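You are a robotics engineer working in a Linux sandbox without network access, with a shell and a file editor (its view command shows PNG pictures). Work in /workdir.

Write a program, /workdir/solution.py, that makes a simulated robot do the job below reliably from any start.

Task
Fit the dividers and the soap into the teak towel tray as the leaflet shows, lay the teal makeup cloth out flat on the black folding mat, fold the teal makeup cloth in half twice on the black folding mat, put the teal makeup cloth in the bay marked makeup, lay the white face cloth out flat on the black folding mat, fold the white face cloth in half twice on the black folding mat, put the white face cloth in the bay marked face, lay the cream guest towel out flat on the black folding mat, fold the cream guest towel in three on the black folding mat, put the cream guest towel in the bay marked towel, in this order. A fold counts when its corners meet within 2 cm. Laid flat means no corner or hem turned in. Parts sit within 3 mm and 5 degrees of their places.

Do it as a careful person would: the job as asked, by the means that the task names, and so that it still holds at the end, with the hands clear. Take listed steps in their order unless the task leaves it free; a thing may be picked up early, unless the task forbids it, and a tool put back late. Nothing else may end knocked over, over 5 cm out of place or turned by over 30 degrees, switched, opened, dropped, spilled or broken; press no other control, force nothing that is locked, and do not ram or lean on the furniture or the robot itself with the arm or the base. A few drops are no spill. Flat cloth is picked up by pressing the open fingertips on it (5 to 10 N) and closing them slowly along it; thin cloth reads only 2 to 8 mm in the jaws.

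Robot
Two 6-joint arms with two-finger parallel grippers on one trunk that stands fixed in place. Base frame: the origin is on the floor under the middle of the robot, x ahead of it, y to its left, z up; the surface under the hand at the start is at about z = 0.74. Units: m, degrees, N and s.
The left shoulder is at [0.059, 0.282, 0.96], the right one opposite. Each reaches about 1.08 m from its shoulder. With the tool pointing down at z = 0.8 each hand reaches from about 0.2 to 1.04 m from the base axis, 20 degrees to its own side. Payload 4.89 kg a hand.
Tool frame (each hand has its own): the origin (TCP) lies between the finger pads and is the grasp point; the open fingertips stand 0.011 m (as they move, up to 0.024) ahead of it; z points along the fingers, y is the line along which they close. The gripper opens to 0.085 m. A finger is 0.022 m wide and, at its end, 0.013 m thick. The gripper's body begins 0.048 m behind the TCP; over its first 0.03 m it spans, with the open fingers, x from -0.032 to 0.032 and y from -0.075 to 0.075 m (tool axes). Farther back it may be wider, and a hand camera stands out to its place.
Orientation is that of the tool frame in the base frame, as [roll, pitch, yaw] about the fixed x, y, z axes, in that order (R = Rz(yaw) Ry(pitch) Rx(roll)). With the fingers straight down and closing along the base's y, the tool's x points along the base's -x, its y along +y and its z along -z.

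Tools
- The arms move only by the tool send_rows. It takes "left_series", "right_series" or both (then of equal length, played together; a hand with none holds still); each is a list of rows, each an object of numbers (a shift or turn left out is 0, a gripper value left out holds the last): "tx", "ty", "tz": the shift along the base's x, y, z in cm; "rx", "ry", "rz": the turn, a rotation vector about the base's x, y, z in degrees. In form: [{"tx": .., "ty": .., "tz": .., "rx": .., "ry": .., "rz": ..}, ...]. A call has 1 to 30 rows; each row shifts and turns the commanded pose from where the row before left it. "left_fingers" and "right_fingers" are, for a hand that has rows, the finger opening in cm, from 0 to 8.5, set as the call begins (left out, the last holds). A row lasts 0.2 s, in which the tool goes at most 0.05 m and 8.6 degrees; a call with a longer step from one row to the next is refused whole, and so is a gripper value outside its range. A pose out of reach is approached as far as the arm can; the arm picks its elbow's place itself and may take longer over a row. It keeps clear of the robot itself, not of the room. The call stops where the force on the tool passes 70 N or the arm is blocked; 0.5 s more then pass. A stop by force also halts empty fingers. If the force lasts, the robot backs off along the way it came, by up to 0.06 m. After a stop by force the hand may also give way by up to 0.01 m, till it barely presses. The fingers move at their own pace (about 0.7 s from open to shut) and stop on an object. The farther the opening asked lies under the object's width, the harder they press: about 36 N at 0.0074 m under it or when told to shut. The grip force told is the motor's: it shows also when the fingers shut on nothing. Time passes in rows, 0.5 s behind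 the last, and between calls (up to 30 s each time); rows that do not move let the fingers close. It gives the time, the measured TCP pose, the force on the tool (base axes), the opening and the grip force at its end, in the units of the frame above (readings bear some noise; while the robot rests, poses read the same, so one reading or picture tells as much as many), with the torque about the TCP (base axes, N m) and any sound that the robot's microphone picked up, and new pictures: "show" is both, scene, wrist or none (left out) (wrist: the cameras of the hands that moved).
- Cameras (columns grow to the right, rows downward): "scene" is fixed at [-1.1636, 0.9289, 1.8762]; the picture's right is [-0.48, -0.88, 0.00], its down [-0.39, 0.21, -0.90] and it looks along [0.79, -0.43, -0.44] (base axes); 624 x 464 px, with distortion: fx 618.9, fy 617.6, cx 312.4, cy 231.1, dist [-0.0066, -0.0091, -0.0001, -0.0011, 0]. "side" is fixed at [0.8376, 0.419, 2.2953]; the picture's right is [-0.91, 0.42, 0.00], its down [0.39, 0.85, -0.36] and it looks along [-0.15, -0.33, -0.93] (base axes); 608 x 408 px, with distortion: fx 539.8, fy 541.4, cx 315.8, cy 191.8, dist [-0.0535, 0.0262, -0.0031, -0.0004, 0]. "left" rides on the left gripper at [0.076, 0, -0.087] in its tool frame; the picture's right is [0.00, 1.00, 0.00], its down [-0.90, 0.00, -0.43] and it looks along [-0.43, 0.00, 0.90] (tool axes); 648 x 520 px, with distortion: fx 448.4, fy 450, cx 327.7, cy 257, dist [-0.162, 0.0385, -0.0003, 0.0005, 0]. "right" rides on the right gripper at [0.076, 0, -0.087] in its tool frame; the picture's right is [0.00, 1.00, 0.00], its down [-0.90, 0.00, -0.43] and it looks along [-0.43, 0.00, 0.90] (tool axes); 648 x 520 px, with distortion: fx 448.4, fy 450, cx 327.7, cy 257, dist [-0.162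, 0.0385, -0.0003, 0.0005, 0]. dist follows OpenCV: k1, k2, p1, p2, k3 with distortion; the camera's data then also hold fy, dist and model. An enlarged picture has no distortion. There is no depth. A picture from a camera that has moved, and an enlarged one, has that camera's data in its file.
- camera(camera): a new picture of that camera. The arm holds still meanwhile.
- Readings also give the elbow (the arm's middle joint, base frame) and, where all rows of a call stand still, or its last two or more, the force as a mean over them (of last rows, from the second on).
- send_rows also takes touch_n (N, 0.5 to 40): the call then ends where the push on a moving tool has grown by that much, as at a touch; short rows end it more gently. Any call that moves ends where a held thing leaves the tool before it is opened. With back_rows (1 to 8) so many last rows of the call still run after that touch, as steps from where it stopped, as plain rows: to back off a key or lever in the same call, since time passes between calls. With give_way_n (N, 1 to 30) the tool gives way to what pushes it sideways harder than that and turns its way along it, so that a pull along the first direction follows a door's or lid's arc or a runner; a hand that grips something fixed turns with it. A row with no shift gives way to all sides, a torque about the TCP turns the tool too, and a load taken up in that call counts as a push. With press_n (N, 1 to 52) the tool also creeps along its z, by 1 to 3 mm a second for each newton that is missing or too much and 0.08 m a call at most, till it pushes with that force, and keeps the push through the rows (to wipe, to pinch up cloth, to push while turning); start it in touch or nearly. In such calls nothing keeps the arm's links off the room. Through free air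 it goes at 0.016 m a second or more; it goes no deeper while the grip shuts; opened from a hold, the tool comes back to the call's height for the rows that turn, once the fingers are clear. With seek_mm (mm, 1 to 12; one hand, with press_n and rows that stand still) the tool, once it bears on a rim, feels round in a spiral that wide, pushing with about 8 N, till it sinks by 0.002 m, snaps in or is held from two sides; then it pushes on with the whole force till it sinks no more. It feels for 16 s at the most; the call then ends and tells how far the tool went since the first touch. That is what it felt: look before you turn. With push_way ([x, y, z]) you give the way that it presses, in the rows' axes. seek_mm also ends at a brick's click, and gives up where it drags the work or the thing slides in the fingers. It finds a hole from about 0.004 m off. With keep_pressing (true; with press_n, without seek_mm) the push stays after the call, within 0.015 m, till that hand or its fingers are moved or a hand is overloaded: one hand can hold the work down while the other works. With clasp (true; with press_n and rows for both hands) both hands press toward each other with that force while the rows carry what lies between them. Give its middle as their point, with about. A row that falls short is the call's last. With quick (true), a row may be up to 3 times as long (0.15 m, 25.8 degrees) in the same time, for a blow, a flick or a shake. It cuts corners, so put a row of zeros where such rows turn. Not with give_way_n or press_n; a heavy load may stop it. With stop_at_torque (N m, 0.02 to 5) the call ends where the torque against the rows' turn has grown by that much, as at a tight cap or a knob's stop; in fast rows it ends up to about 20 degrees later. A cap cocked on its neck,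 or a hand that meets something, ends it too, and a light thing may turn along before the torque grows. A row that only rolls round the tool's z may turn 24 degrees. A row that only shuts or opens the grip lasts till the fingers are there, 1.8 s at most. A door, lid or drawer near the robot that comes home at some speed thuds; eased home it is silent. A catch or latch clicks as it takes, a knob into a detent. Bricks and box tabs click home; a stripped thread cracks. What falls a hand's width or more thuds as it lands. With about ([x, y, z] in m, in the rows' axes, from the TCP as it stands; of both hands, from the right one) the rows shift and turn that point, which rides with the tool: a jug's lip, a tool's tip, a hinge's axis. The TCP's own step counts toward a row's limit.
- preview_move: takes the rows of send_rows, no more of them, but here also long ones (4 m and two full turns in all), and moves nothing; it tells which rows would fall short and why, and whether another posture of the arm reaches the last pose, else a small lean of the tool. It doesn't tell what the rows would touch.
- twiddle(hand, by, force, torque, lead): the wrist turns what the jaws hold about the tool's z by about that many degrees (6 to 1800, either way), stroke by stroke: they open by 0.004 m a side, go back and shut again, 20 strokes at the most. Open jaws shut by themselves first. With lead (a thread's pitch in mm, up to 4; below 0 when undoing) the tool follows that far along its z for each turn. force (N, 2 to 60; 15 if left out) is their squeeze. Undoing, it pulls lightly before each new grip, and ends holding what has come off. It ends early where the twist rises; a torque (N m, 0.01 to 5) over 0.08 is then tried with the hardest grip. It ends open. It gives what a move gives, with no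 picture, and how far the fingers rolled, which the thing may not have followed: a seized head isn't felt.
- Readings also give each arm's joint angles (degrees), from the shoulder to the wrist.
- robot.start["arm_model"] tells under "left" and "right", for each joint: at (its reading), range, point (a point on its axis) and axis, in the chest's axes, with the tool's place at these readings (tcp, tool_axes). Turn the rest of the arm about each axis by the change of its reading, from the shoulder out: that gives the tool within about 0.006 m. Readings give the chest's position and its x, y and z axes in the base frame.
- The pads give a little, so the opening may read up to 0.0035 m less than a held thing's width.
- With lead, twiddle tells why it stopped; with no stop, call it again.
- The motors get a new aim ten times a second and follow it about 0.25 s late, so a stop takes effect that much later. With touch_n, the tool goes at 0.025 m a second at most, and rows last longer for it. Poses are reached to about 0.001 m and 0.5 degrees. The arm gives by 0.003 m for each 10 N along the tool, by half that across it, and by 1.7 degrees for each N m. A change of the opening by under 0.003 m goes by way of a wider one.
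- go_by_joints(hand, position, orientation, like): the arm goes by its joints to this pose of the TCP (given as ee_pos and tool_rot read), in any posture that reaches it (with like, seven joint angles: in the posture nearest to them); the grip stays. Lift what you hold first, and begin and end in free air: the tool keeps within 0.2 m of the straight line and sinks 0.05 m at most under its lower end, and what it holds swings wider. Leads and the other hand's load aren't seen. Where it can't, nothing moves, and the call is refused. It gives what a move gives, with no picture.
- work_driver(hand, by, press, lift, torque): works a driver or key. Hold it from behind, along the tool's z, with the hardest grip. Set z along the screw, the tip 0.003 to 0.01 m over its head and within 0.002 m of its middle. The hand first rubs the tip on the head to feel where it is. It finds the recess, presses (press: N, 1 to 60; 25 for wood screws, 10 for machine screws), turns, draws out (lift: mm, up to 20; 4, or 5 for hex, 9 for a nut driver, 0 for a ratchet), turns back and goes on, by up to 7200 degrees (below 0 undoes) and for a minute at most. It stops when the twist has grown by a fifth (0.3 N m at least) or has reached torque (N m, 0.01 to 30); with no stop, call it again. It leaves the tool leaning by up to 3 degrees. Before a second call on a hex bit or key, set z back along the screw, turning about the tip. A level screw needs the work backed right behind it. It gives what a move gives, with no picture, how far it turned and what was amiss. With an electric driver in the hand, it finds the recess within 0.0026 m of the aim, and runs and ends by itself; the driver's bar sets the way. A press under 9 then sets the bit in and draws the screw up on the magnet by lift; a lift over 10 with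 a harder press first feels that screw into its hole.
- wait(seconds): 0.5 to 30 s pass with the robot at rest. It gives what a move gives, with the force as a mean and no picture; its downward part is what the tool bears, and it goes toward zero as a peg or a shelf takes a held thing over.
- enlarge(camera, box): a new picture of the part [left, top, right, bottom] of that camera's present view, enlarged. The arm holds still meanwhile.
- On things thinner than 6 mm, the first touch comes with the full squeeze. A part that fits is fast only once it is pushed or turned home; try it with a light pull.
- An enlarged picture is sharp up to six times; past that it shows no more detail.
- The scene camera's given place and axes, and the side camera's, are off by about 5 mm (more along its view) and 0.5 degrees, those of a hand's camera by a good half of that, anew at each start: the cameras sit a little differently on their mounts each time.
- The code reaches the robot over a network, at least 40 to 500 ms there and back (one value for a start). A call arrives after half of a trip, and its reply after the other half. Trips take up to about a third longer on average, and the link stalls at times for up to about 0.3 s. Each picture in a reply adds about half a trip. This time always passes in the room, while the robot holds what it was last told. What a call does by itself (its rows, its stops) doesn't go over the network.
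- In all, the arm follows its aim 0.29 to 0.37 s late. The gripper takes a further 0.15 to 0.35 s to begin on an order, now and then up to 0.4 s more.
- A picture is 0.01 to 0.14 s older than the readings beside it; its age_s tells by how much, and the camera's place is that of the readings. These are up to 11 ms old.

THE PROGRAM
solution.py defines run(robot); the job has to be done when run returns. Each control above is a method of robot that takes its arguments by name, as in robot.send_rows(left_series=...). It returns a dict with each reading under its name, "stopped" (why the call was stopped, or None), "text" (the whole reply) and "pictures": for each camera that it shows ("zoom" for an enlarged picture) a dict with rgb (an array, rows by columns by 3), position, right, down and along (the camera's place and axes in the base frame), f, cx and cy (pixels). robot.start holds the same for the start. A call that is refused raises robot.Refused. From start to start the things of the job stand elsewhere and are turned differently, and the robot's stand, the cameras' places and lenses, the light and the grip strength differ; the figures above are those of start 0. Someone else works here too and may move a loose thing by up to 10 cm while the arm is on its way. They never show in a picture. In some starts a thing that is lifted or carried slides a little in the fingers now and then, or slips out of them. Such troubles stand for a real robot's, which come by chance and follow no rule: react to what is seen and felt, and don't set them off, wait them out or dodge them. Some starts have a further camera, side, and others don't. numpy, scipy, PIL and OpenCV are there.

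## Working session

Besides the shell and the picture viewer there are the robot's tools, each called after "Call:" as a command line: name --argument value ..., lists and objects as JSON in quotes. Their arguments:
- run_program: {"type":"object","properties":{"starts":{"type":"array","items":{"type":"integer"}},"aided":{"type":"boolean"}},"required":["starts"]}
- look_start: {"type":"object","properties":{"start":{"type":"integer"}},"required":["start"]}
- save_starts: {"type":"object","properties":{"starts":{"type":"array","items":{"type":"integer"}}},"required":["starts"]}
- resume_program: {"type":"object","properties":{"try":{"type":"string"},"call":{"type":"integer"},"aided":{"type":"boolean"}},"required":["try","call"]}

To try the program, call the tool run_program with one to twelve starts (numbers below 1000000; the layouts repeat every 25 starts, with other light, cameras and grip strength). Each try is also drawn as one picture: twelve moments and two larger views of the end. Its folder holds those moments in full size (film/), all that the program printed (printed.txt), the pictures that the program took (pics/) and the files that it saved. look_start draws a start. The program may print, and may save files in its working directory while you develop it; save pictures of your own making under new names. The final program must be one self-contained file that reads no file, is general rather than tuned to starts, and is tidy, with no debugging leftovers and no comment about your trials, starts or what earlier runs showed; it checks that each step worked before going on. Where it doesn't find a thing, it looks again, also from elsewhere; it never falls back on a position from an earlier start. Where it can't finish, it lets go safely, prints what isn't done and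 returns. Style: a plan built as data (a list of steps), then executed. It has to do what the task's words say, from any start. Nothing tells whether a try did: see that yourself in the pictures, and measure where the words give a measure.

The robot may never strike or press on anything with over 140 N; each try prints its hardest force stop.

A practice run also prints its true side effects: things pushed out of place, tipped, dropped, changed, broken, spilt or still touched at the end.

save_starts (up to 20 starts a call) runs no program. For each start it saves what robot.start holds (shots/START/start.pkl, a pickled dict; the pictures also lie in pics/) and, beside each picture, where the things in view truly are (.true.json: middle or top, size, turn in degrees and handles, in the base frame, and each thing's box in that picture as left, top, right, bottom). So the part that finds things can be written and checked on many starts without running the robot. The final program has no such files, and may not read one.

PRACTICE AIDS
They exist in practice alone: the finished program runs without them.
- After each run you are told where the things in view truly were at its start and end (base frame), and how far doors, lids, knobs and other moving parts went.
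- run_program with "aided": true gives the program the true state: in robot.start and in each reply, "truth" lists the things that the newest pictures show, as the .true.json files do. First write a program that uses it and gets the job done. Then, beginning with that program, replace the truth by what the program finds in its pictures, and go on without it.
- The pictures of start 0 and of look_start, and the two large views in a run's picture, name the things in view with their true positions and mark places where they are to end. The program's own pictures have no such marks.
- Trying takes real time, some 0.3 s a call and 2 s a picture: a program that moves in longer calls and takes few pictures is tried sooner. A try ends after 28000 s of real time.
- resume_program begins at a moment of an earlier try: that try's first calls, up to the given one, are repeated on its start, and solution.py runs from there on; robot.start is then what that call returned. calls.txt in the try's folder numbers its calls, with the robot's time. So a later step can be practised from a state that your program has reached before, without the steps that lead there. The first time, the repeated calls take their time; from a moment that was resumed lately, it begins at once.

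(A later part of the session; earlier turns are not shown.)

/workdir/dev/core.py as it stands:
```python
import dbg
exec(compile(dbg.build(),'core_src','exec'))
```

```bash
cd /workdir; sed -n 1,330p dev/p5_cloth.py
```

```text
# ---------------------------------------------------------------- cloths

X, Y = np.eye(2)
PRESS = 7                                    # push of the open fingertips on cloth (N)
BEYOND = 0.004                               # how far outside a hem the outer fingertip comes down
SHUT = 0.011                                 # the opening at which a scoop has gathered its fold
HELD = 0.0013                                # the jaws read less than this when they are empty
dice = np.random.default_rng(0)
V = {}


class Cloth:
    """A cloth's colour test and size, and the middle and half sizes of its bay in the tray."""

    def __init__(self, name, colour, size, bay, bay_half):
        self.name, self.colour, self.size = name, colour, np.array(size)
        self.bay, self.bay_half = bay, np.array(bay_half)
        self.place = None


TEAL = Cloth("teal makeup cloth", is_teal, (0.25, 0.25), (0.091, 0.076), (0.088, 0.079))
WHITE = Cloth("white face cloth", is_white, (0.25, 0.25), (-0.091, 0.076), (0.088, 0.079))
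CREAM = Cloth("cream guest towel", is_cream, (0.25, 0.325), (0.031, -0.082), (0.148, 0.073))


class Hem:
    """A stretch of outline that two hands could take, with the cloth to its left.

    full is the length of the cloth's side if the stretch runs from corner to corner."""

    def __init__(self, start, end, worth, full=None, blunt=(0, 0)):
        self.start, self.end, self.worth, self.full, self.blunt = start, end, worth, full, blunt
        self.length = np.linalg.norm(end - start)
        self.along = unit(end - start)
        self.inward = across(self.along)


def hems_of(blob, cloth):
    """Whole sides between two corners and straight runs from a square corner, the likeliest true hems first."""
    corners, hems = corners_of(blob), []
    for a, b in itertools.permutations(corners, 2):
        length = np.linalg.norm(b.point - a.point)
        full = min(cloth.size[cloth.size > length - 0.012], default=np.inf)
        if length < 0.85 * full or max(a.squareness, b.squareness) < 0.3 or max(a.angle, b.angle) > 135:
            continue
        depth = (stretch_of(blob.outline, a.index, b.index) - a.point) @ across(unit(b.point - a.point))
        if depth.min() > -0.013 and depth.max() < 0.035:
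            worth = 0.22 + 0.14 * (a.squareness + b.squareness) - 4 * abs(full - 0.004 - length) - 3 * np.abs(depth).mean()
            hems.append(Hem(a.point, b.point, worth, full, (a.blunt, b.blunt)))
    for c in corners:
        for step in (1, -1) if c.squareness > 0.25 else ():
            points = np.roll(blob.outline, -c.index, 0)[::step][int(2000 * c.blunt):int(1000 * cloth.size.max()) - 20] - c.point
            run = next((n for n in range(30, len(points), 3) if np.abs(points[:n] @ across(unit(points[n]))).max() > 0.008), len(points))
            end = points[run - 12]
            if np.linalg.norm(end) > 0.09:
                worth = (0.04 + min(np.linalg.norm(end), 0.2)) * np.sqrt(c.squareness)
                hems.append(Hem(*(c.point, c.point + end)[::step], worth, None, (c.blunt, 0)[::step]))
    return sorted(hems, key=lambda hem: -hem.worth)


class Sheet:
    """A patch taken as four-cornered: its axes are those nearest to the base's x and y.

    blunt tells how far the outline stays short of each corner, dents how far each side bends inward."""

    def __init__(self, blob):
        self.blob, outline = blob, blob.outline
        frame = blob.rectangle()
        turn = wrap(heading(frame[1] - frame[0]), 90)
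        marks = [np.argmax(outline @ way(turn + 45 + 90 * k)) for k in range(4)]
        edges = [stretch_of(outline, a, b) for a, b in zip(marks, np.roll(marks, -1))]
        self.corners = outline[marks]
        self.dents = np.zeros(4)
        if min(map(len, edges)) > 50:
            lines = [Line(edge, 0.15) for edge in edges]
            self.corners = np.array([lines[k - 1].meet(lines[k]) for k in range(4)])
            self.dents = np.array([Line(edge[25:-25]).bend if len(edge) > 60 else 0 for edge in edges])
        self.blunt = spatial.distance.cdist(self.corners, outline).min(1)
        far_left, near_left, near_right, far_right = self.corners
        self.middle = self.corners.mean(0)
        spans = np.array([far_left + far_right - near_left - near_right, far_left + near_left - far_right - near_right]) / 2
        self.size = np.linalg.norm(spans, axis=1)
        self.x, self.y = spans / self.size[:, None]
        self.sides = np.linalg.norm(np.roll(self.corners, -1, 0) - self.corners, axis=1)
        self.diagonals = np.linalg.norm(self.corners[:2] - self.corners[2:], axis=1)

    def is_spread(self, cloth, slack):
        return (np.abs(self.sides - np.tile(cloth.size - 0.004, 2)) < slack).all() and np.ptp(self.diagonals) < 1.5 * slack

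    def is_flat(self, cloth):
        return (self.is_spread(cloth, 0.009) and self.blob.area > 0.95 * cloth.size.prod()
                and self.blunt.max() < 0.0065 and self.dents.max() < 0.008)


def edge_drop(q):
    """How much lower than the fingertips' middle their edge stands when the hand leans."""
    return 0.011 * np.sin(np.radians(np.linalg.norm(q[4:])))


def drawn_back(opening):
    """How far the fingertips draw back when the jaws open that wide."""
    return 0.013 * (opening / WIDE) ** 2.5


def scoop_depth(opening):
    """How far inside the cloth's edge a scoop ends."""
    return opening - BEYOND - SHUT / 2


class Hold:
    """Two hands on one line of cloth; angle is the way from the right hand to the left."""

    def __init__(self, middle, span, angle, twists, toes):
        self.middle, self.span, self.angle, self.twists, self.toes = middle, span, angle, twists, toes

    def poses(self, middle, z, angle, slack=0.0, lean=(0, 0)):
        return {h: pose(middle + SIDE[h] * way(angle) * (self.span - slack) / 2, z, angle + self.twists[h],
                        lean - SIDE[h] * self.toes[h] * way(angle)) for h in HANDS}

    def route(self, stations):
        """Both hands' poses at the grip and at each station, or None if the arms can't pass through them."""
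        both = self.poses(self.middle, MAT, self.angle)
        route = [paired(both, {h: way(q[3]) for h, q in both.items()}, 0.06)]
        for station in stations:
            if route[-1] is None:
                return None
            route.append(paired(self.poses(*station)))
        if route[-1] is None:
            return None
        halfway = [{h: (a[h] + b[h]) / 2 for h in HANDS} for a, b in zip(route, route[1:])]
        if all(arm_gap(both) > 0.008 and all(in_reach(h, both[h], 0.813) for h in HANDS) for both in halfway):
            return route


def best_route(a, b, stations_for, toes=(0, 0), skews=(0, 0)):
    """The least strained way for two hands to take the points a and b and pass through the hold's stations.

    The jaws close across the line between the points, but for the skews."""
    found = []
    for step in (1, -1):
        (right, left), toe, skew = (a, b)[::step], toes[::step], skews[::step]
        angle = wrap(heading(left - right) - 90) + 90
        for inward in ((0, 0), (180, 0), (0, 180)) if -20 < angle < 200 else ():
            hold = Hold((a + b) / 2, np.linalg.norm(b - a), angle,
                        {"right": skew[0] - inward[0], "left": skew[1] + inward[1] - 180}, {"right": toe[0], "left": toe[1]})
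            route = hold.route(stations_for(hold))
            if route:
                strain = sum(np.linalg.norm(q[4:]) for q in route[0].values()) + abs(angle - 90) / 2 + 0.05 * sum(inward)
                found.append((strain, hold, route))
                break
    if not found:
        raise Trouble("the two hands can't take the cloth there")
    return min(found, key=lambda option: option[0])[1:]


def tracks(route):
    return {h: [both[h] for both in route] for h in route[0]}


class ClothWork:
    """Lays cloths flat, folds them and puts them in their bays."""

    def __init__(self, arms, eyes, trays):
        self.arms, self.eyes, self.trays = arms, eyes, trays
        self.led = None
        self.crease = X

    @property
    def mat(self):
        return self.eyes.mat

    def lane(self, right, left):
        """A point on the mat within those limits of its middle, towards where both arms reach well."""
        return self.mat + Y * np.clip(0.4 * (0.03 - self.mat[1]), -right, left)

    def look(self, cloth, distance=0.5):
        areas = [self.mat + offset for offset in ((0.08, 0.33), (0.22, 0.08), (0, 0), (0, 0.5), (0.25, 0.45))]
        target = areas.pop(0) if cloth.place is None else cloth.place
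        for _ in range(9):
            view = self.eyes.view("left" if target[1] > -0.02 else "right", target, distance)
            chart = Chart(view, target, (0.24, 0.36), MAT + 0.002)
            room = (chart.xy[..., 1] > self.mat[1] - 0.21) & (chart.xy[..., 0] > self.mat[0] - 0.19)
            blob = next(iter(chart.blobs(cloth.colour(chart) & room, 0.005)), None)
            draw(chart, blob, cloth)
            if blob and blob.whole:
                cloth.place = blob.middle
                return blob
            if not blob and not areas:
                break
            target, distance = blob.middle if blob else areas.pop(0), 0.6
        raise Trouble(f"the {cloth.name} is not in sight")

    # -- taking hold and letting go

    def clears_tray(self, q):
        knuckles = [q[:2] + s * 0.055 * way(q[3] + 90) - 0.05 * np.radians(q[4:]) for s in (1, -1)]
        return min(self.trays.tray.distance(p) for p in knuckles) > 0.025

    def pinch(self, grips, opening, toward=np.zeros(2), tilt=0.0, scoop=0, least=HELD, alone=True):
        """Presses the open fingertips on the cloth and shuts them, so that the hands end in those poses.

        In a scoop, made in so many steps, the inner fingertip stays where it is and the outer one gathers up
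        every layer of an edge. toward tells which side the cloth is on."""
        arms = self.arms
        inward = {h: way(q[3] + 90) * np.sign(way(q[3] + 90) @ toward) for h, q in grips.items()}
        grips = {h: q + pose(-inward[h] * bool(scoop) * (opening - SHUT) / 2, edge_drop(q), 0, tilt * inward[h])
                 for h, q in grips.items()}
        goals = {h: self.eyes.parked(h, *grips.values()) for h in HANDS if alone}
        goals.update({h: shifted(q, z=0.06) for h, q in grips.items()})
        arms.travel(goals, fingers={h: opening for h in grips})
        for _ in range(2):
            arms.go({h: shifted(q, z=0.005) for h, q in grips.items()}, speed=0.1)
            arms.stay(grips, 4, press_n=PRESS)
            widths = np.linspace(opening, SHUT, scoop + 1)
            for before, width in zip(widths, widths[1:]):
                arms.go({h: shifted(arms.aim[h], inward[h] * (before - width) / 2) for h in grips}, speed=0.012,
                        press_n=PRESS, fingers={h: width for h in grips})
            arms.stay(grips, 4, press_n=PRESS, fingers={h: 0 for h in grips})
            note("closed", [(h, arms.width(h), arms.reading[h + "_grasp_force"]) for h in grips])
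            weak = [h for h in grips if arms.reading[h + "_grasp_force"] < 18]
            if weak:
                arms.go({h: shifted(arms.aim[h], z=0.005) for h in weak},
                        fingers={h: max(0.0032, arms.width(h) + 0.0005) for h in weak})
                arms.stay(weak, fingers={h: 0 for h in weak})
            note("pinched", opening, [(h, arms.width(h), arms.reading[h + "_grasp_force"], round(np.linalg.norm(q[4:]))) for h, q in grips.items()])
            grips = {h: shifted(q, 0.005 * inward[h]) for h, q in grips.items() if arms.width(h) < least}
            if not grips:
                return
            opening += 0.01
            arms.go({h: shifted(q, z=0.025) for h, q in grips.items()}, fingers={h: opening for h in grips}, rest=2)
        raise Trouble("the pinch is empty")

    def rise(self, hands, by=0.07):
        self.arms.go({h: leaned(h, shifted(self.arms.aim[h], z=by)) for h in hands})

    def let_go(self, hands, opening=0.035):
        self.arms.stay(hands, fingers={h: opening for h in hands})
        self.rise(hands)

    def brush_out(self, hands, forward, height, opening=0.05):
        """Lets go of a hem and strokes it forward with the rear fingertips, so that it unrolls."""
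        arms = self.arms
        low = {h: np.r_[arms.aim[h][:2], MAT + height + edge_drop(arms.aim[h]) - drawn_back(opening), arms.aim[h][3:]] for h in hands}
        arms.stay(hands, fingers={h: opening for h in hands})
        snap("open")
        arms.go({h: [low[h], leaned(h, shifted(low[h], (opening + 0.015) * forward))] for h in hands}, speed=0.06)
        self.rise(hands)

    def slip_out(self, forward, upright):
        """Lets go of a crease, draws the fingers off it and takes the hands up to those poses."""
        arms = self.arms
        arms.stay(HANDS, fingers={h: 0.02 for h in HANDS})
        arms.go({h: [leaned(h, shifted(q, 0.022 * forward, 0.014)), leaned(h, shifted(q, 0.025 * forward, 0.05))]
                 for h, q in arms.aim.items()}, speed=0.1)
        arms.go(upright)

    # -- laying flat

    def drag_out(self, cloth, blob):
        """Hangs the cloth from one outlying point and trails it onto the mat, which leaves a corner at its tail."""
        arms, hand = self.arms, "left"
        along = way(np.clip(72 + heading(self.mat), 65, 100))

        def worth(tip):
            point, _, angle = tip
            return (np.linalg.norm(point - blob.middle) - 0.001 * abs(angle - 85) + 0.04 * dice.random()
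                    - 3 * max(0, np.linalg.norm(point - shoulder(hand)[:2]) - 0.92) - (self.trays.tray.distance(point) < 0.06)
                    - 0.5 * (self.last == "drag") * (point - blob.middle) @ along)

        point, inward, _ = max(tips_of(blob), key=worth)
        note("drag_out", point)
        q = pose(point + 0.036 * inward, MAT + 0.07, wrap(heading(inward) + 30, 180) - 30)
        self.pinch({hand: shifted(leaned(hand, q, way(q[3])), z=-0.07)}, 0.05, least=0.0016)
        length = np.linalg.norm(cloth.size)
        q = arms.aim[hand]
        start = self.lane(0.0, 0.03) - (0.01, 0) - 0.165 * along
        end = start + along * (length - 0.04)
        yaw = np.clip(wrap(heading(-along) + q[3] - heading(inward) + 30) - 30, -150, 120)
        arms.go({hand: [leaned(hand, pose(q[:2] - (0.04, 0), TABLE + length * 0.8, q[3])),
                        leaned(hand, pose(start, MAT + length, yaw)),
                        leaned(hand, pose(end - 0.06 * along, MAT + 0.04, yaw)),
                        leaned(hand, pose(end, MAT + 0.012, yaw))]})
        cloth.place = self.mat
        self.let_go([hand])

    def plan_spread(self, cloth, blob, hem, lengthwise):
        """How to hang the cloth from two points of a hem and trail it onto the mat, its other face up.

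        It is trailed along the mat's length or across it."""
        drop = cloth.size.sum() - hem.full if hem.full else 0.9 * np.linalg.norm(cloth.size)
        spare = 0 if lengthwise else MAT_HALF[1] - (hem.full or hem.length) / 2 - 0.018
        lane = self.lane(min(spare, 0.03 * bool(hem.full)), min(spare, 0.07))
        turn = 0 if hem.full else np.clip(1.1 * heading(self.mat), -25, 25)
        laid = drop if lengthwise else min(drop, 0.29)

        def stations(hold):
            sense = np.sign(way(hold.angle - 90) @ hem.inward)
            angle = 90 + (90 * sense if lengthwise else turn)
            hold.forward = f = way(angle - 90) * sense
            end = lane + f * (laid / 2 - 0.04)
            start = end - f * min(drop + 0.02, 0.31)
            hold.stations = [(hold.middle + 0.3 * drop * hem.inward, MAT + 0.7 * drop, hold.angle, 0.008),
                             ((hold.middle + start) / 2, MAT + drop + 0.03, (hold.angle + angle) / 2, 0.008),
                             (start, MAT + drop + 0.01, angle, 0.003), (end - 0.05 * f, MAT + 0.05, angle, 0.003),
                             (end, MAT + (0.01 if hem.full else 0.028), angle, 0.003)]
            return hold.stations

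        opening = 0.034 if hem.worth else 0.044
        insets = [max(V["inset"] if hem.full else np.clip(0.1 * hem.length, 0.013, 0.024), 1.4 * blunt + 0.012) for blunt in hem.blunt]
        ends = [hem.start + insets[0] * hem.along, hem.end - insets[1] * hem.along]
        if hem.worth:
            ends = [blob.exit(p + 0.02 * hem.inward, -hem.inward) + (opening / 2 - BEYOND) * hem.inward for p in ends]
        hold, route = best_route(*ends, stations)
        if not all(self.clears_tray(q) for q in route[0].values()):
            raise Trouble("the hem lies too near the tray")
        hold.opening = opening
        hold.give = 0.08 if hem.worth is None else hem.full - 0.006 - hem.length if hem.full else 0
        return hold, route

    def spread(self, cloth, hem, hold, route):
        arms = self.arms
        note("spread", hem.start, hem.end, round(hem.length, 3), hem.full, round(hold.angle), {h: round(t) for h, t in hold.twists.items()}, hold.forward, V)
        self.pinch(route[0], hold.opening, hem.inward, 1.5 * bool(hem.worth))
        cloth.place = self.mat
        slack = hold.give > 0.012
        if slack:
            arms.go(route[1])
            apart = {h: shifted(q, SIDE[h] * way(hold.angle) * (hold.give + 0.008) / 2) for h, q in route[1].items()}
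```

```bash
cd /workdir; sed -n 331,600p dev/p5_cloth.py; cat dev/dbg.py; cat tools/states.sh
```

```text
            if all(in_reach(h, q) for h, q in apart.items()):
                taut = arms.go(apart, speed=0.015, touch_n=2.5)
                before, hold.span = hold.span, np.linalg.norm((arms.aim["left"] - arms.aim["right"])[:2]) - 0.004 * taut
                note("stretched", taut, before, hold.span, hold.give)
                route = hold.route(hold.stations) or route
        arms.go(tracks(route[1 + slack:4]), rest=3)
        arms.go(tracks(route[4:]), speed=0.16)
        self.led = hold.forward
        if hem.full:
            self.brush_out(HANDS, hold.forward, 0.0075)
        else:
            self.let_go(HANDS, 0.05)

    def unfold(self, cloth, blob, afresh):
        """One move that should leave the cloth flatter; returns its kind."""
        V.update(inset=[0.024, 0.036][dice.integers(2)])
        V["tag"] = f"par{round(1000 * V['inset'])}"
        hems = hems_of(blob, cloth)
        for hem in hems:
            hem.worth += 0.04 * dice.random() + 0.08 * ((hem.full or 0) > cloth.size[0])
            if self.led is not None:
                hem.worth += -0.35 * (hem.inward @ self.led < -0.7) + 0.04 * (bool(hem.full) and hem.inward @ self.led > 0.7)
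        hems = [hem for hem in sorted(hems, key=lambda hem: -hem.worth) if hem.worth > 0.11][:6]
        far = max(itertools.combinations([point + 0.01 * inward for point, inward, _ in tips_of(blob)], 2),
                  key=lambda pair: np.linalg.norm(pair[0] - pair[1]) + 0.03 * dice.random(), default=None)
        if far and np.linalg.norm(far[0] - far[1]) > 0.2 and self.last != "stretch":
            hems.append(Hem(*far, None))
        for hem in () if afresh else hems:
            for lengthwise in (True, False) if hem.full and hem.full < cloth.size[1] else (False,):
                try:
                    hold, route = self.plan_spread(cloth, blob, hem, lengthwise)
                except Trouble:
                    note("no route", hem.start, hem.end, lengthwise)
                    continue
                self.spread(cloth, hem, hold, route)
                return "whole" if hem.full else "part" if hem.worth else "stretch"
        self.led = None
        self.drag_out(cloth, blob)
        return "drag"

    def smooth(self, sheet, corner):
        """Pins the cloth's middle with one hand and strokes a corner outward with the other."""
        arms = self.arms
        out = unit(corner - sheet.middle)
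        hand = "left" if out[1] > 0 else "right"
        pin, yaw = OTHER[hand], wrap(heading(out), 180)
        starts = paired({hand: pose(corner - 0.07 * out, MAT, yaw), pin: pose(sheet.middle - 0.06 * out, MAT, yaw)}, above=0.05)
        if not starts:
            raise Trouble("the two hands can't reach the corner")
        end = leaned(hand, shifted(starts[hand], 0.085 * out))
        note("smooth", corner, V["iron"], [q[3:] for q in starts.values()])
        starts = {h: shifted(q, z=edge_drop(q)) for h, q in starts.items()}
        arms.travel({h: shifted(q, z=0.05) for h, q in starts.items()}, fingers={h: 0 for h in HANDS})
        arms.go({h: shifted(q, z=0.004) for h, q in starts.items()}, speed=0.1)
        arms.stay([pin], 4, press_n=12, keep_pressing=True)
        arms.stay([hand], 3, press_n=V["iron"])
        arms.go({hand: np.r_[end[:2], arms.aim[hand][2], end[3:]]}, speed=0.04, press_n=V["iron"])
        self.rise(HANDS, 0.05)

    def on_mat(self, sheet):
        return (np.abs(sheet.corners - self.mat) < MAT_HALF + 0.008).all()

    def lay_flat(self, cloth, moves=30):
        self.last, self.led, best, stalls, smoothed = None, None, 0.0, 0, 0
        for move in range(moves):
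            blob = self.look(cloth)
            sheet, spread = Sheet(blob), blob.area / cloth.size.prod()
            note("STATE", self.last, round(spread, 3), 1000 * sheet.sides, 1000 * sheet.diagonals, 1000 * sheet.dents, 1000 * sheet.blunt, 1000 * (sheet.middle - self.mat))
            if sheet.is_flat(cloth) and self.on_mat(sheet):
                return
            if move > 8 and sheet.is_spread(cloth, 0.012) and sheet.blunt.max() < 0.014 and self.on_mat(sheet):
                return
            snap("time")
            if spread > best + 0.04 or spread > 0.8 or self.last == "drag":
                best, stalls = spread, 0
            try:
                flawed = (sheet.blunt > 0.0055) | (np.maximum(sheet.dents, np.roll(sheet.dents, 1)) > 0.008)
                if spread > 0.88 and sheet.is_spread(cloth, 0.02) and self.on_mat(sheet) and flawed.any() and smoothed < 2:
                    smoothed += 1
                    V["iron"] = [2.5, 6][dice.integers(2)]
                    for corner in sheet.corners[flawed]:
                        self.smooth(sheet, corner)
                    self.last = "iron"
                else:
                    self.last, smoothed = self.unfold(cloth, blob, stalls >= 4 or np.linalg.norm(blob.middle - self.mat) > 0.23), 0
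                stalls += 1
                snap(None, self.last)
            except Trouble as trouble:
                note("TROUBLE", trouble)
                snap(None, "fail")
                stalls += 0.5
                self.arms.clear_away()
        raise Trouble(f"the {cloth.name} won't lie flat")

    # -- folding

    def halving_stations(self, length, forward, goal):
        """For a hold on a crease line: lets the halves hang and lays them down together around the goal."""
        half = length / 2
        end = goal + forward * (half / 2 - 0.015)

        def stations(hold):
            angle = hold.angle + wrap(heading(forward) + 90 - hold.angle, 180)
            return [(hold.middle, MAT + half + 0.02, hold.angle, 0.003),
                    (end - forward * (half + 0.01), MAT + half + 0.015, angle, 0.003),
                    (end - 0.04 * forward, MAT + 0.035, angle, 0.003, -25 * forward),
                    (end, MAT + 0.014 + 0.0002 * max(hold.toes.values()), angle, 0.003, -35 * forward)]

        return stations

    def lay_halves(self, route, forward):
        self.arms.go(tracks(route[1:3]), speed=0.12, rest=2)
        snap("hang")
        self.arms.go(tracks(route[3:]), speed=0.1)
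        self.slip_out(forward, route[2])

    def fold_first(self, sheet, side):
        far_left, near_left, near_right, far_right = sheet.corners
        ends = [(far_left + far_right) / 2 - 0.022 * sheet.x, (near_left + near_right) / 2 + 0.022 * sheet.x]
        hold, route = best_route(*ends, self.halving_stations(sheet.size[1], side * Y, self.lane(0.03, 0.06)))
        self.pinch(route[0], 0.042)
        self.lay_halves(route, side * Y)

    def fold_across(self, sheet, open_side, opening):
        """Takes both layers of the open edge by a scoop and the folded edge by a pinch, midway along."""
        arms = self.arms
        first = "left" if open_side[1] > 0 else "right"
        second = OTHER[first]
        points = {first: sheet.blob.exit(sheet.middle, open_side) - scoop_depth(opening) * open_side,
                  second: sheet.blob.exit(sheet.middle, -open_side) + V["inset2"] * open_side}
        line = points["left"] - points["right"]
        hold = Hold((points["left"] + points["right"]) / 2, np.linalg.norm(line), heading(line),
                    {first: -90, second: -180 * (second == "left")}, {first: 24, second: 8})
        route = hold.route(self.halving_stations(sheet.size[0], -X, self.lane(0.06, 0.06) + 0.02 * X)(hold))
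        if not route:
            raise Trouble("the two hands can't take the cloth there")
        note("across", [q[4:] for q in route[0].values()], arm_gap(route[0]))
        q = route[0][first]
        self.pinch({first: leaned(first, pose(q, MAT, q[3]), way(q[3]))}, opening, -open_side, 2.5, 3)
        arms.go({first: np.r_[arms.aim[first][:2], MAT + 0.008, q[3:]]}, speed=0.05)
        self.pinch({second: route[0][second]}, V["w2b"], alone=False)
        snap("grip")
        self.lay_halves(route, -X)
        self.crease = -X

    def fold_over(self, sheet, open_side, opening):
        """Scoops up both layers of the far end and lays them on the near end."""
        arms, blob, forward, depth = self.arms, sheet.blob, -sheet.x, scoop_depth(opening)
        sides = [s * open_side for s in (1, -1)]
        tips, goals = ([blob.exit(blob.exit(sheet.middle + 0.045 * way_, side) - 0.012 * side, way_) + 0.012 * side for side in sides]
                       for way_ in (-forward, forward))
        if V["second"] == "diag":
            inwards = [unit(forward - np.tan(np.radians(V["skew2"])) * side) for side in sides]
            ends = [tip + depth * d for tip, d in zip(tips, inwards)]
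            skews = [wrap(heading(d) - heading(forward)) for d in inwards]
        else:
            ends, skews = [tip + depth * forward - 0.015 * side for tip, side in zip(tips, sides)], (0, 0)
        start = np.mean(ends, 0)
        end = np.mean(goals, 0) - ((start - np.mean(tips, 0)) @ forward + 0.002) * forward
        radius = np.linalg.norm(end - start) / 2
        arc = [(start + (end - start) * t, MAT + 0.004 + z, t) for t, z in
               ((0.15, 0.6 * radius), (0.48, 0.9 * radius), (0.8, 0.6 * radius), (1, V["low2"]))]

        def stations(hold):
            turn = wrap(heading(goals[1] - goals[0]) - hold.angle, 180)
            return [(xy, z, hold.angle + t * turn, 0.002) for xy, z, t in arc]

        if V["second"] == "one":
            hand, yaw = "right" if self.mat[1] < 0.03 else "left", heading(sheet.x) + 90 * (1 if self.mat[1] < 0.03 else -1)
            route = [{hand: leaned(hand, pose(xy, z, yaw), way(yaw))} for xy, z, _ in [(start, MAT, 0), *arc]]
        else:
            hold, route = best_route(*ends, stations, (2, 8) if V["second"] == "over" else (0, 0), skews)
        note("over", [q[3:] for q in route[0].values()])
        self.pinch(route[0], opening, forward, 2.5, 3)
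        snap("grip")
        arms.go(tracks(route[1:3]), speed=0.1)
        snap("hang")
        arms.go(tracks(route[3:]), speed=0.1)
        if V["height"]:
            self.brush_out(list(route[0]), forward, V["height"])
        else:
            self.let_go(list(route[0]), 0.04)
        self.crease = sheet.x

    def fold_twice(self, cloth):
        side = 1 if self.mat[1] < 0.03 else -1
        snap(None, "first")
        self.fold_first(Sheet(self.look(cloth)), side)
        snap(None, "fold1")
        sheet = Sheet(self.look(cloth, 0.36))
        note("ONCE", 1000 * sheet.sides, 1000 * sheet.diagonals, 1000 * sheet.dents, 1000 * (sheet.middle - self.mat))
        if np.abs(sheet.sides - (0.243, 0.122, 0.243, 0.122)).max() > 0.017:
            raise Trouble("the first fold is crooked")
        open_side = -side * sheet.y
        (self.fold_across if V["second"] == "across" else self.fold_over)(sheet, open_side, V["w2"])
        snap(None, "fold2")
        sheet = Sheet(self.look(cloth, 0.3))
        note("TWICE", 1000 * sheet.sides, 1000 * sheet.diagonals, 1000 * sheet.dents, 1000 * (sheet.middle - self.mat))
        snap("inspect", sheet.middle, -self.crease + 0.6 * open_side)
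        if np.abs(sheet.size - 0.122).max() > 0.022:
            raise Trouble("the second fold is crooked")

    def fold_in_three(self, cloth):
        """Lifts the line a third of the way along and lays it on the far end, so that the towel lies in a Z."""
        arms = self.arms
        sheet = Sheet(self.look(cloth))
        third = sheet.size[1] / 3
        f = sheet.y * (1 if self.mat[1] < 0.03 else -1)
        line = sheet.middle - f * third / 2
        crease = line + f * third

        def stations(hold):
            return [(line + f * third * 0.3, MAT + third * 0.7, hold.angle, 0.003),
                    (crease - f * 0.005, MAT + third - 0.008, hold.angle, 0.003),
                    (crease + f * (third - 0.015) * 0.7, MAT + third * 0.6, hold.angle, 0.003),
                    (crease + f * (third - 0.02), MAT + 0.018, hold.angle, 0.003, -25 * f)]

        hold, route = best_route(*[sheet.blob.exit(line, s * sheet.x) - 0.022 * s * sheet.x for s in (1, -1)], stations)
        note("three", hold.angle, hold.twists, [q[4:] for q in route[0].values()])
        self.pinch(route[0], 0.042)
        arms.go(tracks(route[1:3]), speed=0.1, rest=2)
        arms.go(tracks(route[3:]), speed=0.1)
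        self.slip_out(f, route[2])
        self.crease = -X
        cloth.place = crease + f * third / 2
        snap(None, "fold3")
        sheet = Sheet(self.look(cloth, 0.36))
        note("THREE", 1000 * sheet.sides, 1000 * sheet.diagonals, 1000 * sheet.dents, 1000 * (sheet.middle - self.mat))
        snap("inspect", sheet.middle - 0.08 * X, -X)
        if np.abs(sheet.size - (0.245, 0.108)).max() > 0.022:
            raise Trouble("the fold is crooked")

    # -- putting away

    def stow(self, cloth):
        """Scoops up one end of the folded cloth, carries it hanging and trails it into its bay."""
        arms, hand, opening = self.arms, "right", V["w3"]
        self.trays.find_tray()
        tray = self.trays.tray
        sheet = Sheet(self.look(cloth, 0.4))
        inward = -sheet.x * np.sign(sheet.x @ self.crease)
        length, depth = sheet.size[0], scoop_depth(opening)
        hang = length - depth
        q = pose(sheet.blob.exit(sheet.middle, -inward) + depth * inward, MAT + 0.06, heading(sheet.x) + 90)
        self.pinch({hand: shifted(leaned(hand, q, way(q[3])), z=-0.06)}, opening, inward, 3, 3, least=0.004)
        snap("grip3")
        f = way(tray.yaw) * np.sign(inward[0]) * (1 if V["flip"] else -1)
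        bay, yaw, high = tray.at(*cloth.bay), tray.yaw + 90, TRAY_RIM + hang + 0.035
        over = bay - f * (length / 2 - 0.05)
        arms.go({hand: [leaned(hand, p) for p in (pose(q[:2] + 0.3 * hang * inward, MAT + 0.7 * hang, q[3]),
                                                  pose(q[:2] + 0.5 * hang * inward, high, q[3]))]}, speed=0.12)
        snap("hang3")
        arms.go({hand: [leaned(hand, p) for p in (pose((q[:2] + over) / 2, high, yaw), pose(over, high, yaw))]}, speed=0.16, rest=2)
        end = bay + f * (length / 2 - depth - 0.006)
        arms.go({hand: [leaned(hand, p) for p in (pose(over, TRAY_FLOOR + hang + 0.022, yaw),
                                                  pose(bay - f * (length / 2 + 0.004), TRAY_FLOOR + hang + 0.012, yaw),
                                                  pose(end - 0.035 * f, TRAY_FLOOR + 0.035, yaw),
                                                  pose(end, TRAY_FLOOR + V["low"], yaw))]}, speed=0.08)
        snap("laid3")
        self.let_go([hand], 0.045)
        snap("bay", bay, cloth)
"""dev-only logging and pictures"""
import time, pickle, os, sys, numpy as np, cv2, json
from PIL import Image
def build(parts=None):
    import glob
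    src=''.join(open(f).read() for f in sorted(glob.glob('/workdir/dev/p[0-9]*_*.py')))
    return src
def load(f):
    if f.endswith('.pkl'): return pickle.load(open(f,'rb'))
    p=json.load(open(f[:-4]+'.json')); p={k:(np.array(v) if isinstance(v,list) else v) for k,v in p.items()}
    p['rgb']=np.array(Image.open(f).convert('RGB')); return p
def chart_rgb(c):
    g=c.light+4.7; im=np.exp(np.stack([g+c.red-0.16,g,g+c.blue+0.16],-1)); im[~c.seen]=0
    return np.ascontiguousarray(np.clip(im,0,255).astype(np.uint8))
def px(c,xy): return tuple(int(v) for v in np.round((np.asarray(xy)[:2]-c.origin)/c.cell)[::-1])
class Spy:
    def __init__(s,robot):
        s._r=robot; s.start=robot.start; s.Refused=robot.Refused; s.n=0; s.f=open('log.txt','w'); s.truth={}; s.k=0; s.t=0
        s._t(robot.start); s.t0=time.time()
    def _t(s,r):
        for t in r.get('truth') or []: s.truth[t['name']]=t
    def say(s,*a):
        with np.printoptions(precision=3,suppress=True,linewidth=200): print('#',*a,file=s.f,flush=True)
    def save(s,im,tag):
        s.k+=1; Image.fromarray(im).save(f'd{s.k:03d}_c{s.n}_{tag}.jpg',quality=88)
    def __getattr__(s,name):
        def f(**k):
            t=time.time(); r=getattr(s._r,name)(**k); s.n+=1; s._t(r)
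            if 'time_s' in r and 'left_ee_pos' in r:
                s.t=r['time_s']
                hs=[h for h in('left','right') if h+'_series' in k or k.get('hand')==h]
                note=' '.join(l for l in r['text'].split('\n') if not l.startswith(('time_s','left','right','chest','head')))
                if 'as much as was asked' in note: note='TOUCH'
                o={a:b for a,b in k.items() if 'series' not in a}
                print(s.n,f"t={r['time_s']} ({time.time()-t:.0f})",len(k.get('left_series',k.get('right_series',[]))),o or '',*[f"{h[0].upper()} {r[h+'_ee_pos']} {[round(v) for v in r[h+'_tool_rot']]} F{r[h+'_force']} w{r[h+'_grip_width']} g{r[h+'_grasp_force']}".replace(', ',',') for h in hs],note[:300],file=s.f,flush=True)
            else: print(s.n,name,k if name!='preview_move' else r['text'],file=s.f,flush=True)
            return r
        return f
TAG=['v']; LIMIT=[1e9]
def hook(core,spy):
    core.note=spy.say
    def draw(c,b,cloth=None,marks=(),tag=None):
        spy.save(render(core,c,b,cloth,marks),tag or TAG[0])
    core.draw=draw
def render(core,c,b,cloth=None,marks=()):
    im=chart_rgb(c)
    if b is not None:
        cv2.polylines(im,[np.array([px(c,p) for p in b.outline])],True,(255,0,0),1)
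        if cloth is not None:
            for k in core.corners_of(b):
                cv2.putText(im,f'{k.angle:.0f}',px(c,k.point),0,0.5,(255,255,0),1); cv2.circle(im,px(c,k.point),2,(255,255,0),-1)
            for h in core.hems_of(b,cloth)[:1]: cv2.line(im,px(c,h.start),px(c,h.end),(0,255,0) if h.full else (0,128,255),2)
    for m in marks: cv2.circle(im,px(c,m),4,(255,0,255),-1)
    return im

def guarded(spy,f):
    import traceback
    try: f()
    except Exception as e:
        spy.say('EXC',traceback.format_exc()); print('EXC',repr(e)[:200])
def keep(name,views):
    pickle.dump([(v.rgb,v.told,v.place,v.axes,v.focal,v.centre,v.dist) for v in views],open(name+'.pkl','wb'))
def views(core,f):
    out=[]
    for rgb,told,place,axes,focal,centre,dist in pickle.load(open(f,'rb')):
        v=core.View(dict(rgb=rgb,position=place,right=axes[0],down=axes[1],along=axes[2],f=focal[0],fy=focal[1],cx=centre[0],cy=centre[1],dist=dist)); out.append(v)
    return out
def layout():
    return int(os.getcwd().split('start')[-1].split('_')[0])
def count():
    n=int(open('/tmp/counter').read()); open('/tmp/counter','w').write(str(n+1)); return n
def snaps(core,spy,a,e):
    def scene(tag,p,half=0.14):
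        c=spy.start['pictures']['scene']; d=np.asarray(p)-c['position']; z=d@c['along']
        u,v=c['cx']+c['f']*(d@c['right'])/z,c['cy']+c['f']*(d@c['down'])/z; r=max(c['f']*half/z,20); H,W=c['rgb'].shape[:2]
        box=[int(max(0,u-r)),int(max(0,v-r*0.8)),int(min(W,u+r)),int(min(H,v+r*0.8))]
        try: spy.save(spy.enlarge(camera='scene',box=box)['pictures']['zoom']['rgb'],'Z'+tag)
        except Exception as x: spy.say('nozoom',repr(x)[:80])
    def snap(tag,*args):
        if tag is None: TAG[0]=args[0]; return
        if tag=='time':
            if spy.t>LIMIT[0]: raise TimeoutError('time')
            return
        if os.environ.get('FAKE'): return
        if tag=='truth':
            spy.say('TRUTH',[{k:v for k,v in t.items() if k!='box'} for n,t in spy.truth.items() if n in args or 'bay' in n]); return
        if tag=='short':
            try: spy.say('PREVIEW',spy._r.preview_move(**{k:v for k,v in args[0].items() if 'series' in k})['text'][:500].replace('\n',' '))
            except Exception as x: spy.say('nopreview',repr(x)[:80])
            return
        if tag=='hang' and TAG[0]!='fold1': return
        if tag=='inspect':
            mid,d=args; h='left' if mid[1]>0 else 'right'
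            try: spy.save(e.view(h,mid,0.27,float(np.clip(core.heading(-d),-135,135)),core.MAT,52).rgb,'inspect')
            except core.Trouble as x: spy.say('noinspect',x)
        elif tag=='bay':
            bay,cloth=args; v=e.view('right',bay,0.36,0,core.TRAY_FLOOR); c=core.Chart(v,bay,(0.24,0.36),core.TRAY_FLOOR+0.004)
            b=c.blobs(cloth.colour(c)&c.box(bay,cloth.bay_half+0.01),0.003); spy.save(render(core,c,b[0] if b else None),'bay'); scene('bay',np.append(bay,0.75),0.11 if cloth is not core.CREAM else 0.16)
        else:
            hs=[h for h in core.HANDS if a.aim[h][2]<0.99] or ['right']
            if tag=='open' and TAG[0]!='fold1': return
            scene(tag,np.mean([a.aim[h][:3] for h in hs],0)-(0,0,0.03 if 'hang' in tag else 0),0.17 if tag=='hang3' else 0.13)
            h=hs[0] if len(hs)==1 else 'right' if e.mat[1]<0.03 else 'left'
            if tag in('open','hang3'): spy.save(spy.camera(camera=h)['pictures'][h]['rgb'],'W'+tag)
    core.snap=snap
def picmap(d):
    import glob
    fs=[f for f in sorted(glob.glob(d+'/pics/*.png'),key=lambda f:int(os.path.basename(f).split('_')[0])) if f.endswith(('_left.png','_right.png')) and not os.path.basename(f).startswith('000')]
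    ns=[int(l.split()[0]) for l in open(d+'/log.txt') if len(l.split())>1 and l.split()[1]=='camera']
    return dict(zip(ns,fs))
#!/bin/bash
for d in $(ls -d /workdir/runs/$1_* | sort -t t -k4 -n); do echo "== ${d##*_}"; grep -E '^# (STATE|TROUBLE|CLOTH)' $d/log.txt | awk '{ if ($2=="STATE") printf "%s:%d ", substr($3,1,1),$4*100; else if ($2=="CLOTH") printf "\n%s: ", $3; else printf "[%s %s %s] ", $3,$(NF-1),$NF}'; echo; done
```

```bash
cd /workdir; ls runs | tail -15; du -sh runs; df -h /workdir | tail -1; for d in $(ls -d runs/021_* | sort -t t -k3 -n); do echo "== ${d##*_}"; head -3000 $d/log.txt | grep -E '^# (STATE|TROUBLE|CLOTH|ONCE|TWICE|THREE)' | awk '{ if ($2=="STATE") printf "%s:%d ", substr($3,1,1),$4*100; else if ($2=="CLOTH") printf "\n%s(%s): ", $3,$7; else if ($2=="TROUBLE") printf "[%s %s %s] ", $3,$(NF-1),$NF; else printf "<%s %d %d %d %d> ",$2,substr($3,2)+0,$4,$5,$6}' | cut -c1-700 | head -12; echo; done; cat tools/near.py tools/seq.py tools/pair.py
```

```text
020_start6
020_start7
020_start9
021_start0
021_start1
021_start11
021_start14
021_start15
021_start19
021_start2
021_start3
021_start4
021_start6
021_start7
021_start9
6.2G	runs
/dev/vda        252G  7.7G   74G  10% /
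== start0

teal('across',): N:30 d:35 p:41 p:43 p:41 p:49 p:33 p:75 w:94 i:94 w:95 <ONCE 246 124 248 125> <TWICE 124 117 136 122> 
teal('over',): N:23 p:31 p:50 w:84 w:94 i:30 d:32 s:36 p:33 d:38 s:41 d:36 s:35 p:56 p:69 w:71 w:88 i:58 p:35 s:53 

== start1

cream('across',): N:23 d:29 d:35 d:36 d:42 d:45 d:52 d:41 d:37 d:38 d:38 d:35 d:42 w:58 d:37 p:49 w:94 w:97 <THREE 252 119 252 113> 
teal('across',): N:24 d:30 w:77 w:88 p:96 w:96 i:58 [the is empty] i:60 p:58 w:92 w:95 i:84 w:93 i:37 

== start2
[fit the soap] [fit in sight] [fit in sight] 
teal('over',): N:27 d:34 p:64 w:91 i:61 p:87 w:94 i:87 w:94 i:46 p:62 w:88 w:79 p:83 w:89 w:96 <ONCE 245 123 248 124> <TWICE 132 131 111 130> 
teal('diag',): N:25 p:34 p:45 p:69 p:74 w:94 i:66 w:87 w:81 w:94 i:57 w:65 w:87 

== start3
[fit the soap] [fit in sight] [fit in sight] 
cream('one',): N:25 d:30 s:51 p:70 w:87 w:88 w:94 i:88 w:98 i:10 d:39 p:65 p:57 w:68 w:75 w:95 <THREE 248 107 245 102> 
teal('one',): N:28 d:38 p:68 w:95 [lay_flat measured one] 
teal('across',): [lay_flat in sight] 
teal('over',): [lay_flat in sight] 
teal('diag',): [lay_flat in sight] 
teal('across',): [lay_flat in sight] 
teal('one',): [lay_flat in sight] 
teal('across',): [lay_flat in sight] 
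teal('over',): [lay_flat in sight] 
teal('diag',): [lay_flat in sight] 
teal('across',): [lay_flat in sight] 

== start4

teal('diag',): N:31 d:27 p:48 p:65 w:71 p:78 w:92 i:80 p:84 w:94 i:35 d:44 p:65 p:83 w:82 p:85 w:92 w:94 i:87 p:87 [lay_flat lie flat] 
teal('across',): N:93 i:76 p:74 w:93 i:85 p:94 w:89 i:79 w:92 

== start6
[fit the fingers] [fit in sight] [fit in sight] 
cream('across',): N:26 d:35 p:60 p:63 w:85 p:78 p:51 s:62 w:83 w:96 <THREE 250 108 250 111> [stow measured one] 
teal('across',): N:22 d:30 s:53 w:91 w:91 w:95 <ONCE 246 122 246 124> <TWICE 121 120 153 169> [fold_twice is crooked] 
teal('over',): N:27 p:32 d:38 p:24 p:38 p:57 p:64 w:89 

== start7

teal('across',): N:27 d:37 p:56 w:93 i:30 d:37 s:43 w:68 p:85 w:91 i:43 p:32 s:63 w:92 i:88 w:92 i:53 p:66 w:91 i:61 [lay_flat lie flat] 
teal('one',): N:69 w:80 w:94 i:51 w:81 w:80 w:92 i:84 

== start9
[fit the fingers] [fit the fingers] [fit in sight] [fit go down] [fit go down] [fit the fingers] 
cream('over',): N:29 d:28 s:48 d:46 [the is empty] d:45 [stopped measured one] d:47 [stopped measured one] d:50 [the is empty] d:50 s:32 d:46 p:56 w:79 p:55 w:45 p:67 p:70 d:44 w:63 w:37 p:37 [lay_flat lie flat] 
cream('over',): N:36 p:38 p:28 s:47 p:33 p:30 p:20 p:54 

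== start11
[fit the soap] [fit in sight] [fit in sight] 
teal('one',): N:27 d:31 p:65 w:95 [stopped measured one] w:95 [stopped measured one] w:95 w:92 [stopped measured one] w:92 i:89 w:94 i:95 w:96 <ONCE 244 124 248 126> <TWICE 126 123 129 129> 
teal('across',): N:26 p:28 p:30 d:30 p:31 p:41 w:88 w:95 i:53 [stopped measured one] i:50 [stopped measured one] i:41 [stopped measured one] i:29 [stopped measured one] i:42 [stopped measured one] i:42 [stopped measured one] i:40 [stopped measured one] i:35 [stopped measured one] i:24 [stopped measured one] i:21 [stopped measured one] i:28 

== start14
[fit its pocket] [fit in sight] [fit in sight] 
cream('diag',): N:24 d:22 p:32 p:34 p:32 d:36 p:54 d:40 p:49 p:46 p:65 w:69 w:95 i:95 w:97 <THREE 248 107 252 109> 
teal('diag',): N:24 d:32 d:37 d:30 d:39 d:50 p:65 [stopped measured one] p:22 d:38 p:42 p:70 w:83 

== start15
[fit go down] [fit the fingers] [fit the soap] [fit the soap] 
teal('across',): N:21 d:30 p:63 w:96 [lay_flat measured one] 
teal('over',): [lay_flat in sight] 
teal('diag',): [lay_flat in sight] 
teal('across',): [lay_flat in sight] 
teal('one',): [lay_flat in sight] 
teal('across',): [lay_flat in sight] 
teal('over',): [lay_flat in sight] 
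teal('diag',): [lay_flat in sight] 
teal('across',): [lay_flat in sight] 
teal('one',): [lay_flat in sight] 
teal('across',): [lay_flat in sight] 

== start19

cream('across',): N:24 d:19 d:33 s:31 p:25 p:30 p:31 d:36 s:38 p:63 p:63 w:59 w:58 w:85 w:95 <THREE 246 108 245 108> 
teal('across',): N:28 d:32 p:50 w:95 i:75 p:72 p:82 [stopped measured one] p:24 d:34 p:39 w:77 w:89 i:47 w:55 s:42 w:74 

import sys,glob,os,re,numpy as np,cv2
sys.path.insert(0,'/workdir/dev')
import core,dbg
from PIL import Image, ImageDraw
# near.py RUN MIN start... : contrast-stretched charts of nearly flat states
pre,mn=sys.argv[1],float(sys.argv[2]); items=[]
for s in sys.argv[3:]:
    d=f'/workdir/runs/{pre}_start{s}'; n=0; fw=None; pm=dbg.picmap(d); rel=''
    for l in open(d+'/log.txt'):
        w=l.split()
        if not w: continue
        if w[0].isdigit(): n=int(w[0])
        elif l.startswith('# CLOTH'): cur=w[2]
        elif l.startswith('# spread'):
            fw=float(re.search(r"\} \[ *([-\d.]+)",l).group(1)); m=re.search(r"'tag': '?([\w.]+)",l); rel=(m.group(1) if m else '?')+('^' if fw<0 else 'v')
        elif l.startswith('# STATE') and float(w[3])>mn:
            items.append((pm[n],f's{s} c{n} {rel} {w[3]}',cur))
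C=int(os.environ.get('C',5)); S=int(os.environ.get('S',400)); items=items[:int(os.environ.get('N',20))]
W=Image.new('RGB',(S*C,S*((len(items)+C-1)//C)))
for i,(f,t,cur) in enumerate(items):
    p=dbg.load(f); v=core.View(p); d=p['along']; mid=(p['position']+d*(0.745-p['position'][2])/d[2])[:2]
    c=core.Chart(v,mid,(0.24,0.3),0.745); cl={'teal':core.TEAL,'white':core.WHITE,'cream':core.CREAM}[cur]
    b=c.blobs(cl.colour(c),0.005)[0]; h=0.14 if cur!='cream' else 0.18
    c=core.Chart(v,b.middle,(h,h),0.745,2*h/S); g=np.exp(c.light-np.median(c.light[S//3:-S//3,S//3:-S//3]))
    m=Image.fromarray(np.clip((g-1)*330+170,0,255).astype(np.uint8)).convert('RGB').resize((S,S)); ImageDraw.Draw(m).text((S//3,S//2),t,fill=(255,0,255)); W.paste(m,((i%C)*S,(i//C)*S))
W.save('/workdir/v/a.png'); print(W.size,len(items))
import sys,glob,os,re
from PIL import Image, ImageDraw
# seq.py RUN cloth scale cols starts... : the charts that belong to STATE lines of one cloth
pre,cloth,sc,mc=sys.argv[1],sys.argv[2],float(sys.argv[3]),int(sys.argv[4]); st=sys.argv[5:]
rows=[]
for s in st:
    d=f'/workdir/runs/{pre}_start{s}'; cur=None; n=0; row=[]
    for l in open(d+'/log.txt'):
        w=l.split()
        if not w: continue
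        if w[0].isdigit(): n=int(w[0])
        elif l.startswith('# CLOTH'): cur=w[2]
        elif l.startswith('# STATE') and re.search(cloth,cur or ''):
            f=sorted(glob.glob(d+f'/d*_c{n}_*.jpg'))
            if f: row.append((f[-1],f's{s} {w[2][:5]} {w[3]} c{n}'))
    rows+=[row[i:i+mc] for i in range(0,len(row),mc)]
box=(120,20,600,460); w,h=int(480*sc),int(440*sc)
W=Image.new('RGB',(w*max(map(len,rows)),h*len(rows)))
for r,row in enumerate(rows):
    for i,(f,t) in enumerate(row):
        m=Image.open(f).convert('RGB').crop(box).resize((w,h),Image.LANCZOS); ImageDraw.Draw(m).text((3,3),t,fill=(255,255,0)); W.paste(m,(i*w,r*h))
W.save(os.environ.get('OUT','/workdir/v/a.png')); print(W.size)
import sys,glob,os,re
from PIL import Image, ImageDraw
# pair.py RUN regex cellw cellh cols starts...: pictures fitted into cells; charts are cropped round the middle by env CROP
pre,rx,w,h,mc=sys.argv[1],sys.argv[2],int(sys.argv[3]),int(sys.argv[4]),int(sys.argv[5]); st=sys.argv[6:]
S=lambda d:d.split('start')[-1].split('_')[0]
ds=[d for d in sorted(glob.glob(f'/workdir/runs/{pre}_*'),key=lambda d:int(S(d))) if not st or S(d) in st]
rows=[[(d,f) for f in sorted(glob.glob(d+'/d*.jpg')) if re.search(rx,os.path.basename(f))] for d in ds]
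if not os.environ.get('ROWS'): rows=[sum(rows,[])]
rows=[r[i:i+mc] for r in rows for i in range(0,len(r),mc)]
C=int(os.environ.get('CROP',130))
W=Image.new('RGB',(w*max(map(len,rows)),h*len(rows)))
for r,row in enumerate(rows):
    for i,(d,f) in enumerate(row):
        m=Image.open(f).convert('RGB')
        if m.size==(720,480): m=m.crop((360-C*w//h,240-C,360+C*w//h,240+C))
        m=m.resize((w,h),Image.LANCZOS); b=os.path.basename(f)[:-4].split('_')
        ImageDraw.Draw(m).text((3,3),f"s{S(d)} {int(b[0][1:])} "+'_'.join(b[2:]),fill=(255,255,0)); W.paste(m,(i*w,r*h))
W.save(os.environ.get('OUT','/workdir/v/a.png')); print(W.size)
```

```bash
cd /workdir; for s in 0 1 2 3 4 6 7 11 14 15 19; do echo "== $s"; head -3000 runs/021_start$s/log.txt | grep -E '^# (STATE|CLOTH)' | awk '$2=="CLOTH"{print $3} $2=="STATE" && $4>0.9' | cut -c9-150; done | sed 's/  */ /g; s/\.\([0-9]\)[0-9][0-9]/.\1/g' | head -90; N=20 python tools/near.py 021 0.935 0 1 2 3 4 6
```

```text
== 0

whole 0.9 [228.03 246.6 254.55 243.7] [347.9 339.5] [ 2.6 18.4 3.8 5.9] [5.9 5.8 9.7 5.6] [ 2.5 54.0]
iron 0.9 [240.7 250.52 239.9 238.3] [339.0 346.3] [2.2 4.7 1.8 3.2] [1.9 8.5 4.4 0.7] [-30.1 80.6]
whole 0.9 [242.3 241.71 247.0 244.3] [348.6 341.0] [1.5 5.03 2.9 3.0] [6.26 1.5 3.5 5.4] [ 9.0 38.58 ]

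whole 0.9 [246.6 245.1 243.0 239.2] [342.2 346.5] [2.6 9.4 5.2 4.7] [ 1.5 18.3 4.7 6.9] [-17.2 28.99 ]
== 1

whole 0.9 [246.6 324.6 242.8 304.7] [386.5 410.1] [3.2 7.0 3.7 9.2] [ 2.2 12.26 6.4 6.0] [-22.59 9.4]
whole 0.9 [247.6 324.0 239.8 320.1] [404.2 403.6] [5.2 4.4 2.2 4.7] [8.8 4.6 4.7 1.1] [-0.3 -9.4]

part 0.96 [249.6 245.7 242.9 240.8] [348.8 343.4] [2.6 4.1 2.59 5.8] [4.0 7.4 5.6 2.2] [34.0 -6.6]
whole 0.9 [243.5 244.1 246.0 245.0] [339.2 352.7] [2.1 5.7 2.6 8.2] [2.38 3.7 8.6 3.6] [-14.8 -32.1]
whole 0.9 [246.6 245.1 244.9 224.9] [339.7 340.1] [9.9 3.9 1.8 2.8] [ 0.2 17.5 2.9 4.83 ] [ 5.8 -41.5]
whole 0.9 [246.98 233.7 247.0 251.1] [351.1 340.7] [4.9 2.2 1.5 2.1] [13.4 1.3 3.2 2.9] [-16.9 -20.7]
whole 0.9 [234.4 244.5 250.7 238.4] [327.1 356.5] [4.8 1.3 2.0 8.6] [ 5.71 12.3 2.7 11.4] [ -1.6 -27.74 ]
== 2

whole 0.9 [228.5 240.4 253.29 236.71 ] [340.1 337.4] [6.0 5.3 2.3 7.7] [ 1.9 12.3 4.8 10.4] [ 7.5 52.6]
whole 0.9 [246.2 246.8 242.6 240.9] [342.6 347.9] [12.5 2.8 2.3 10.4] [ 0.1 17.0 4.9 14.5] [-3.2 42.7]
whole 0.9 [244.4 242.6 243.6 240.7] [350.7 336.04 ] [4.7 4.4 3.3 3.16 ] [13.0 0.5 4.5 1.6] [-1.0 49.0]
whole 0.9 [246.3 247.2 243.3 244.6] [346.4 347.5] [3.9 2.1 2.9 3.0] [10.3 4.3 2.9 1.3] [-1.87 48.2]

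whole 0.9 [248.8 241.0 237.1 244.9] [336.1 350.9] [3.4 3.0 2.8 6.5] [ 4.1 2.0 10.0 10.9] [ 1.2 38.4 ]
whole 0.94 [245.4 237.4 244.26 243.1] [338.4 347.6] [8.6 3.5 8.3 4.7] [17.2 1.7 8.9 5.7] [-12.5 60.3]
== 3

whole 0.9 [241.0 315.6 249.1 317.9] [403.1 397.88 ] [12.3 7.3 4.7 5.5] [19.99 1.3 19.19 2.2] [ 7.6 -9.4]
whole 0.9 [245.2 322.4 249.34 320.5] [401.5 409.5] [1.6 4.8 2.3 2.56 ] [3.5 0.42 4.5 7.4] [ 19.4 -12.9]
whole 0.9 [245.6 323.4 242.7 312.3] [397. 404.5] [ 3.6 10.4 3.0 4.5] [8.7 0.3 3.4 1.1] [ 6.6 -0.5]

whole 0.9 [243.8 243.3 247.3 239.8] [345.1 343.9] [3.1 5.1 4.87 5.9] [ 0.4 6.1 10.8 5.1] [-4.29 4.4]

























































(2000, 1600) 20
```

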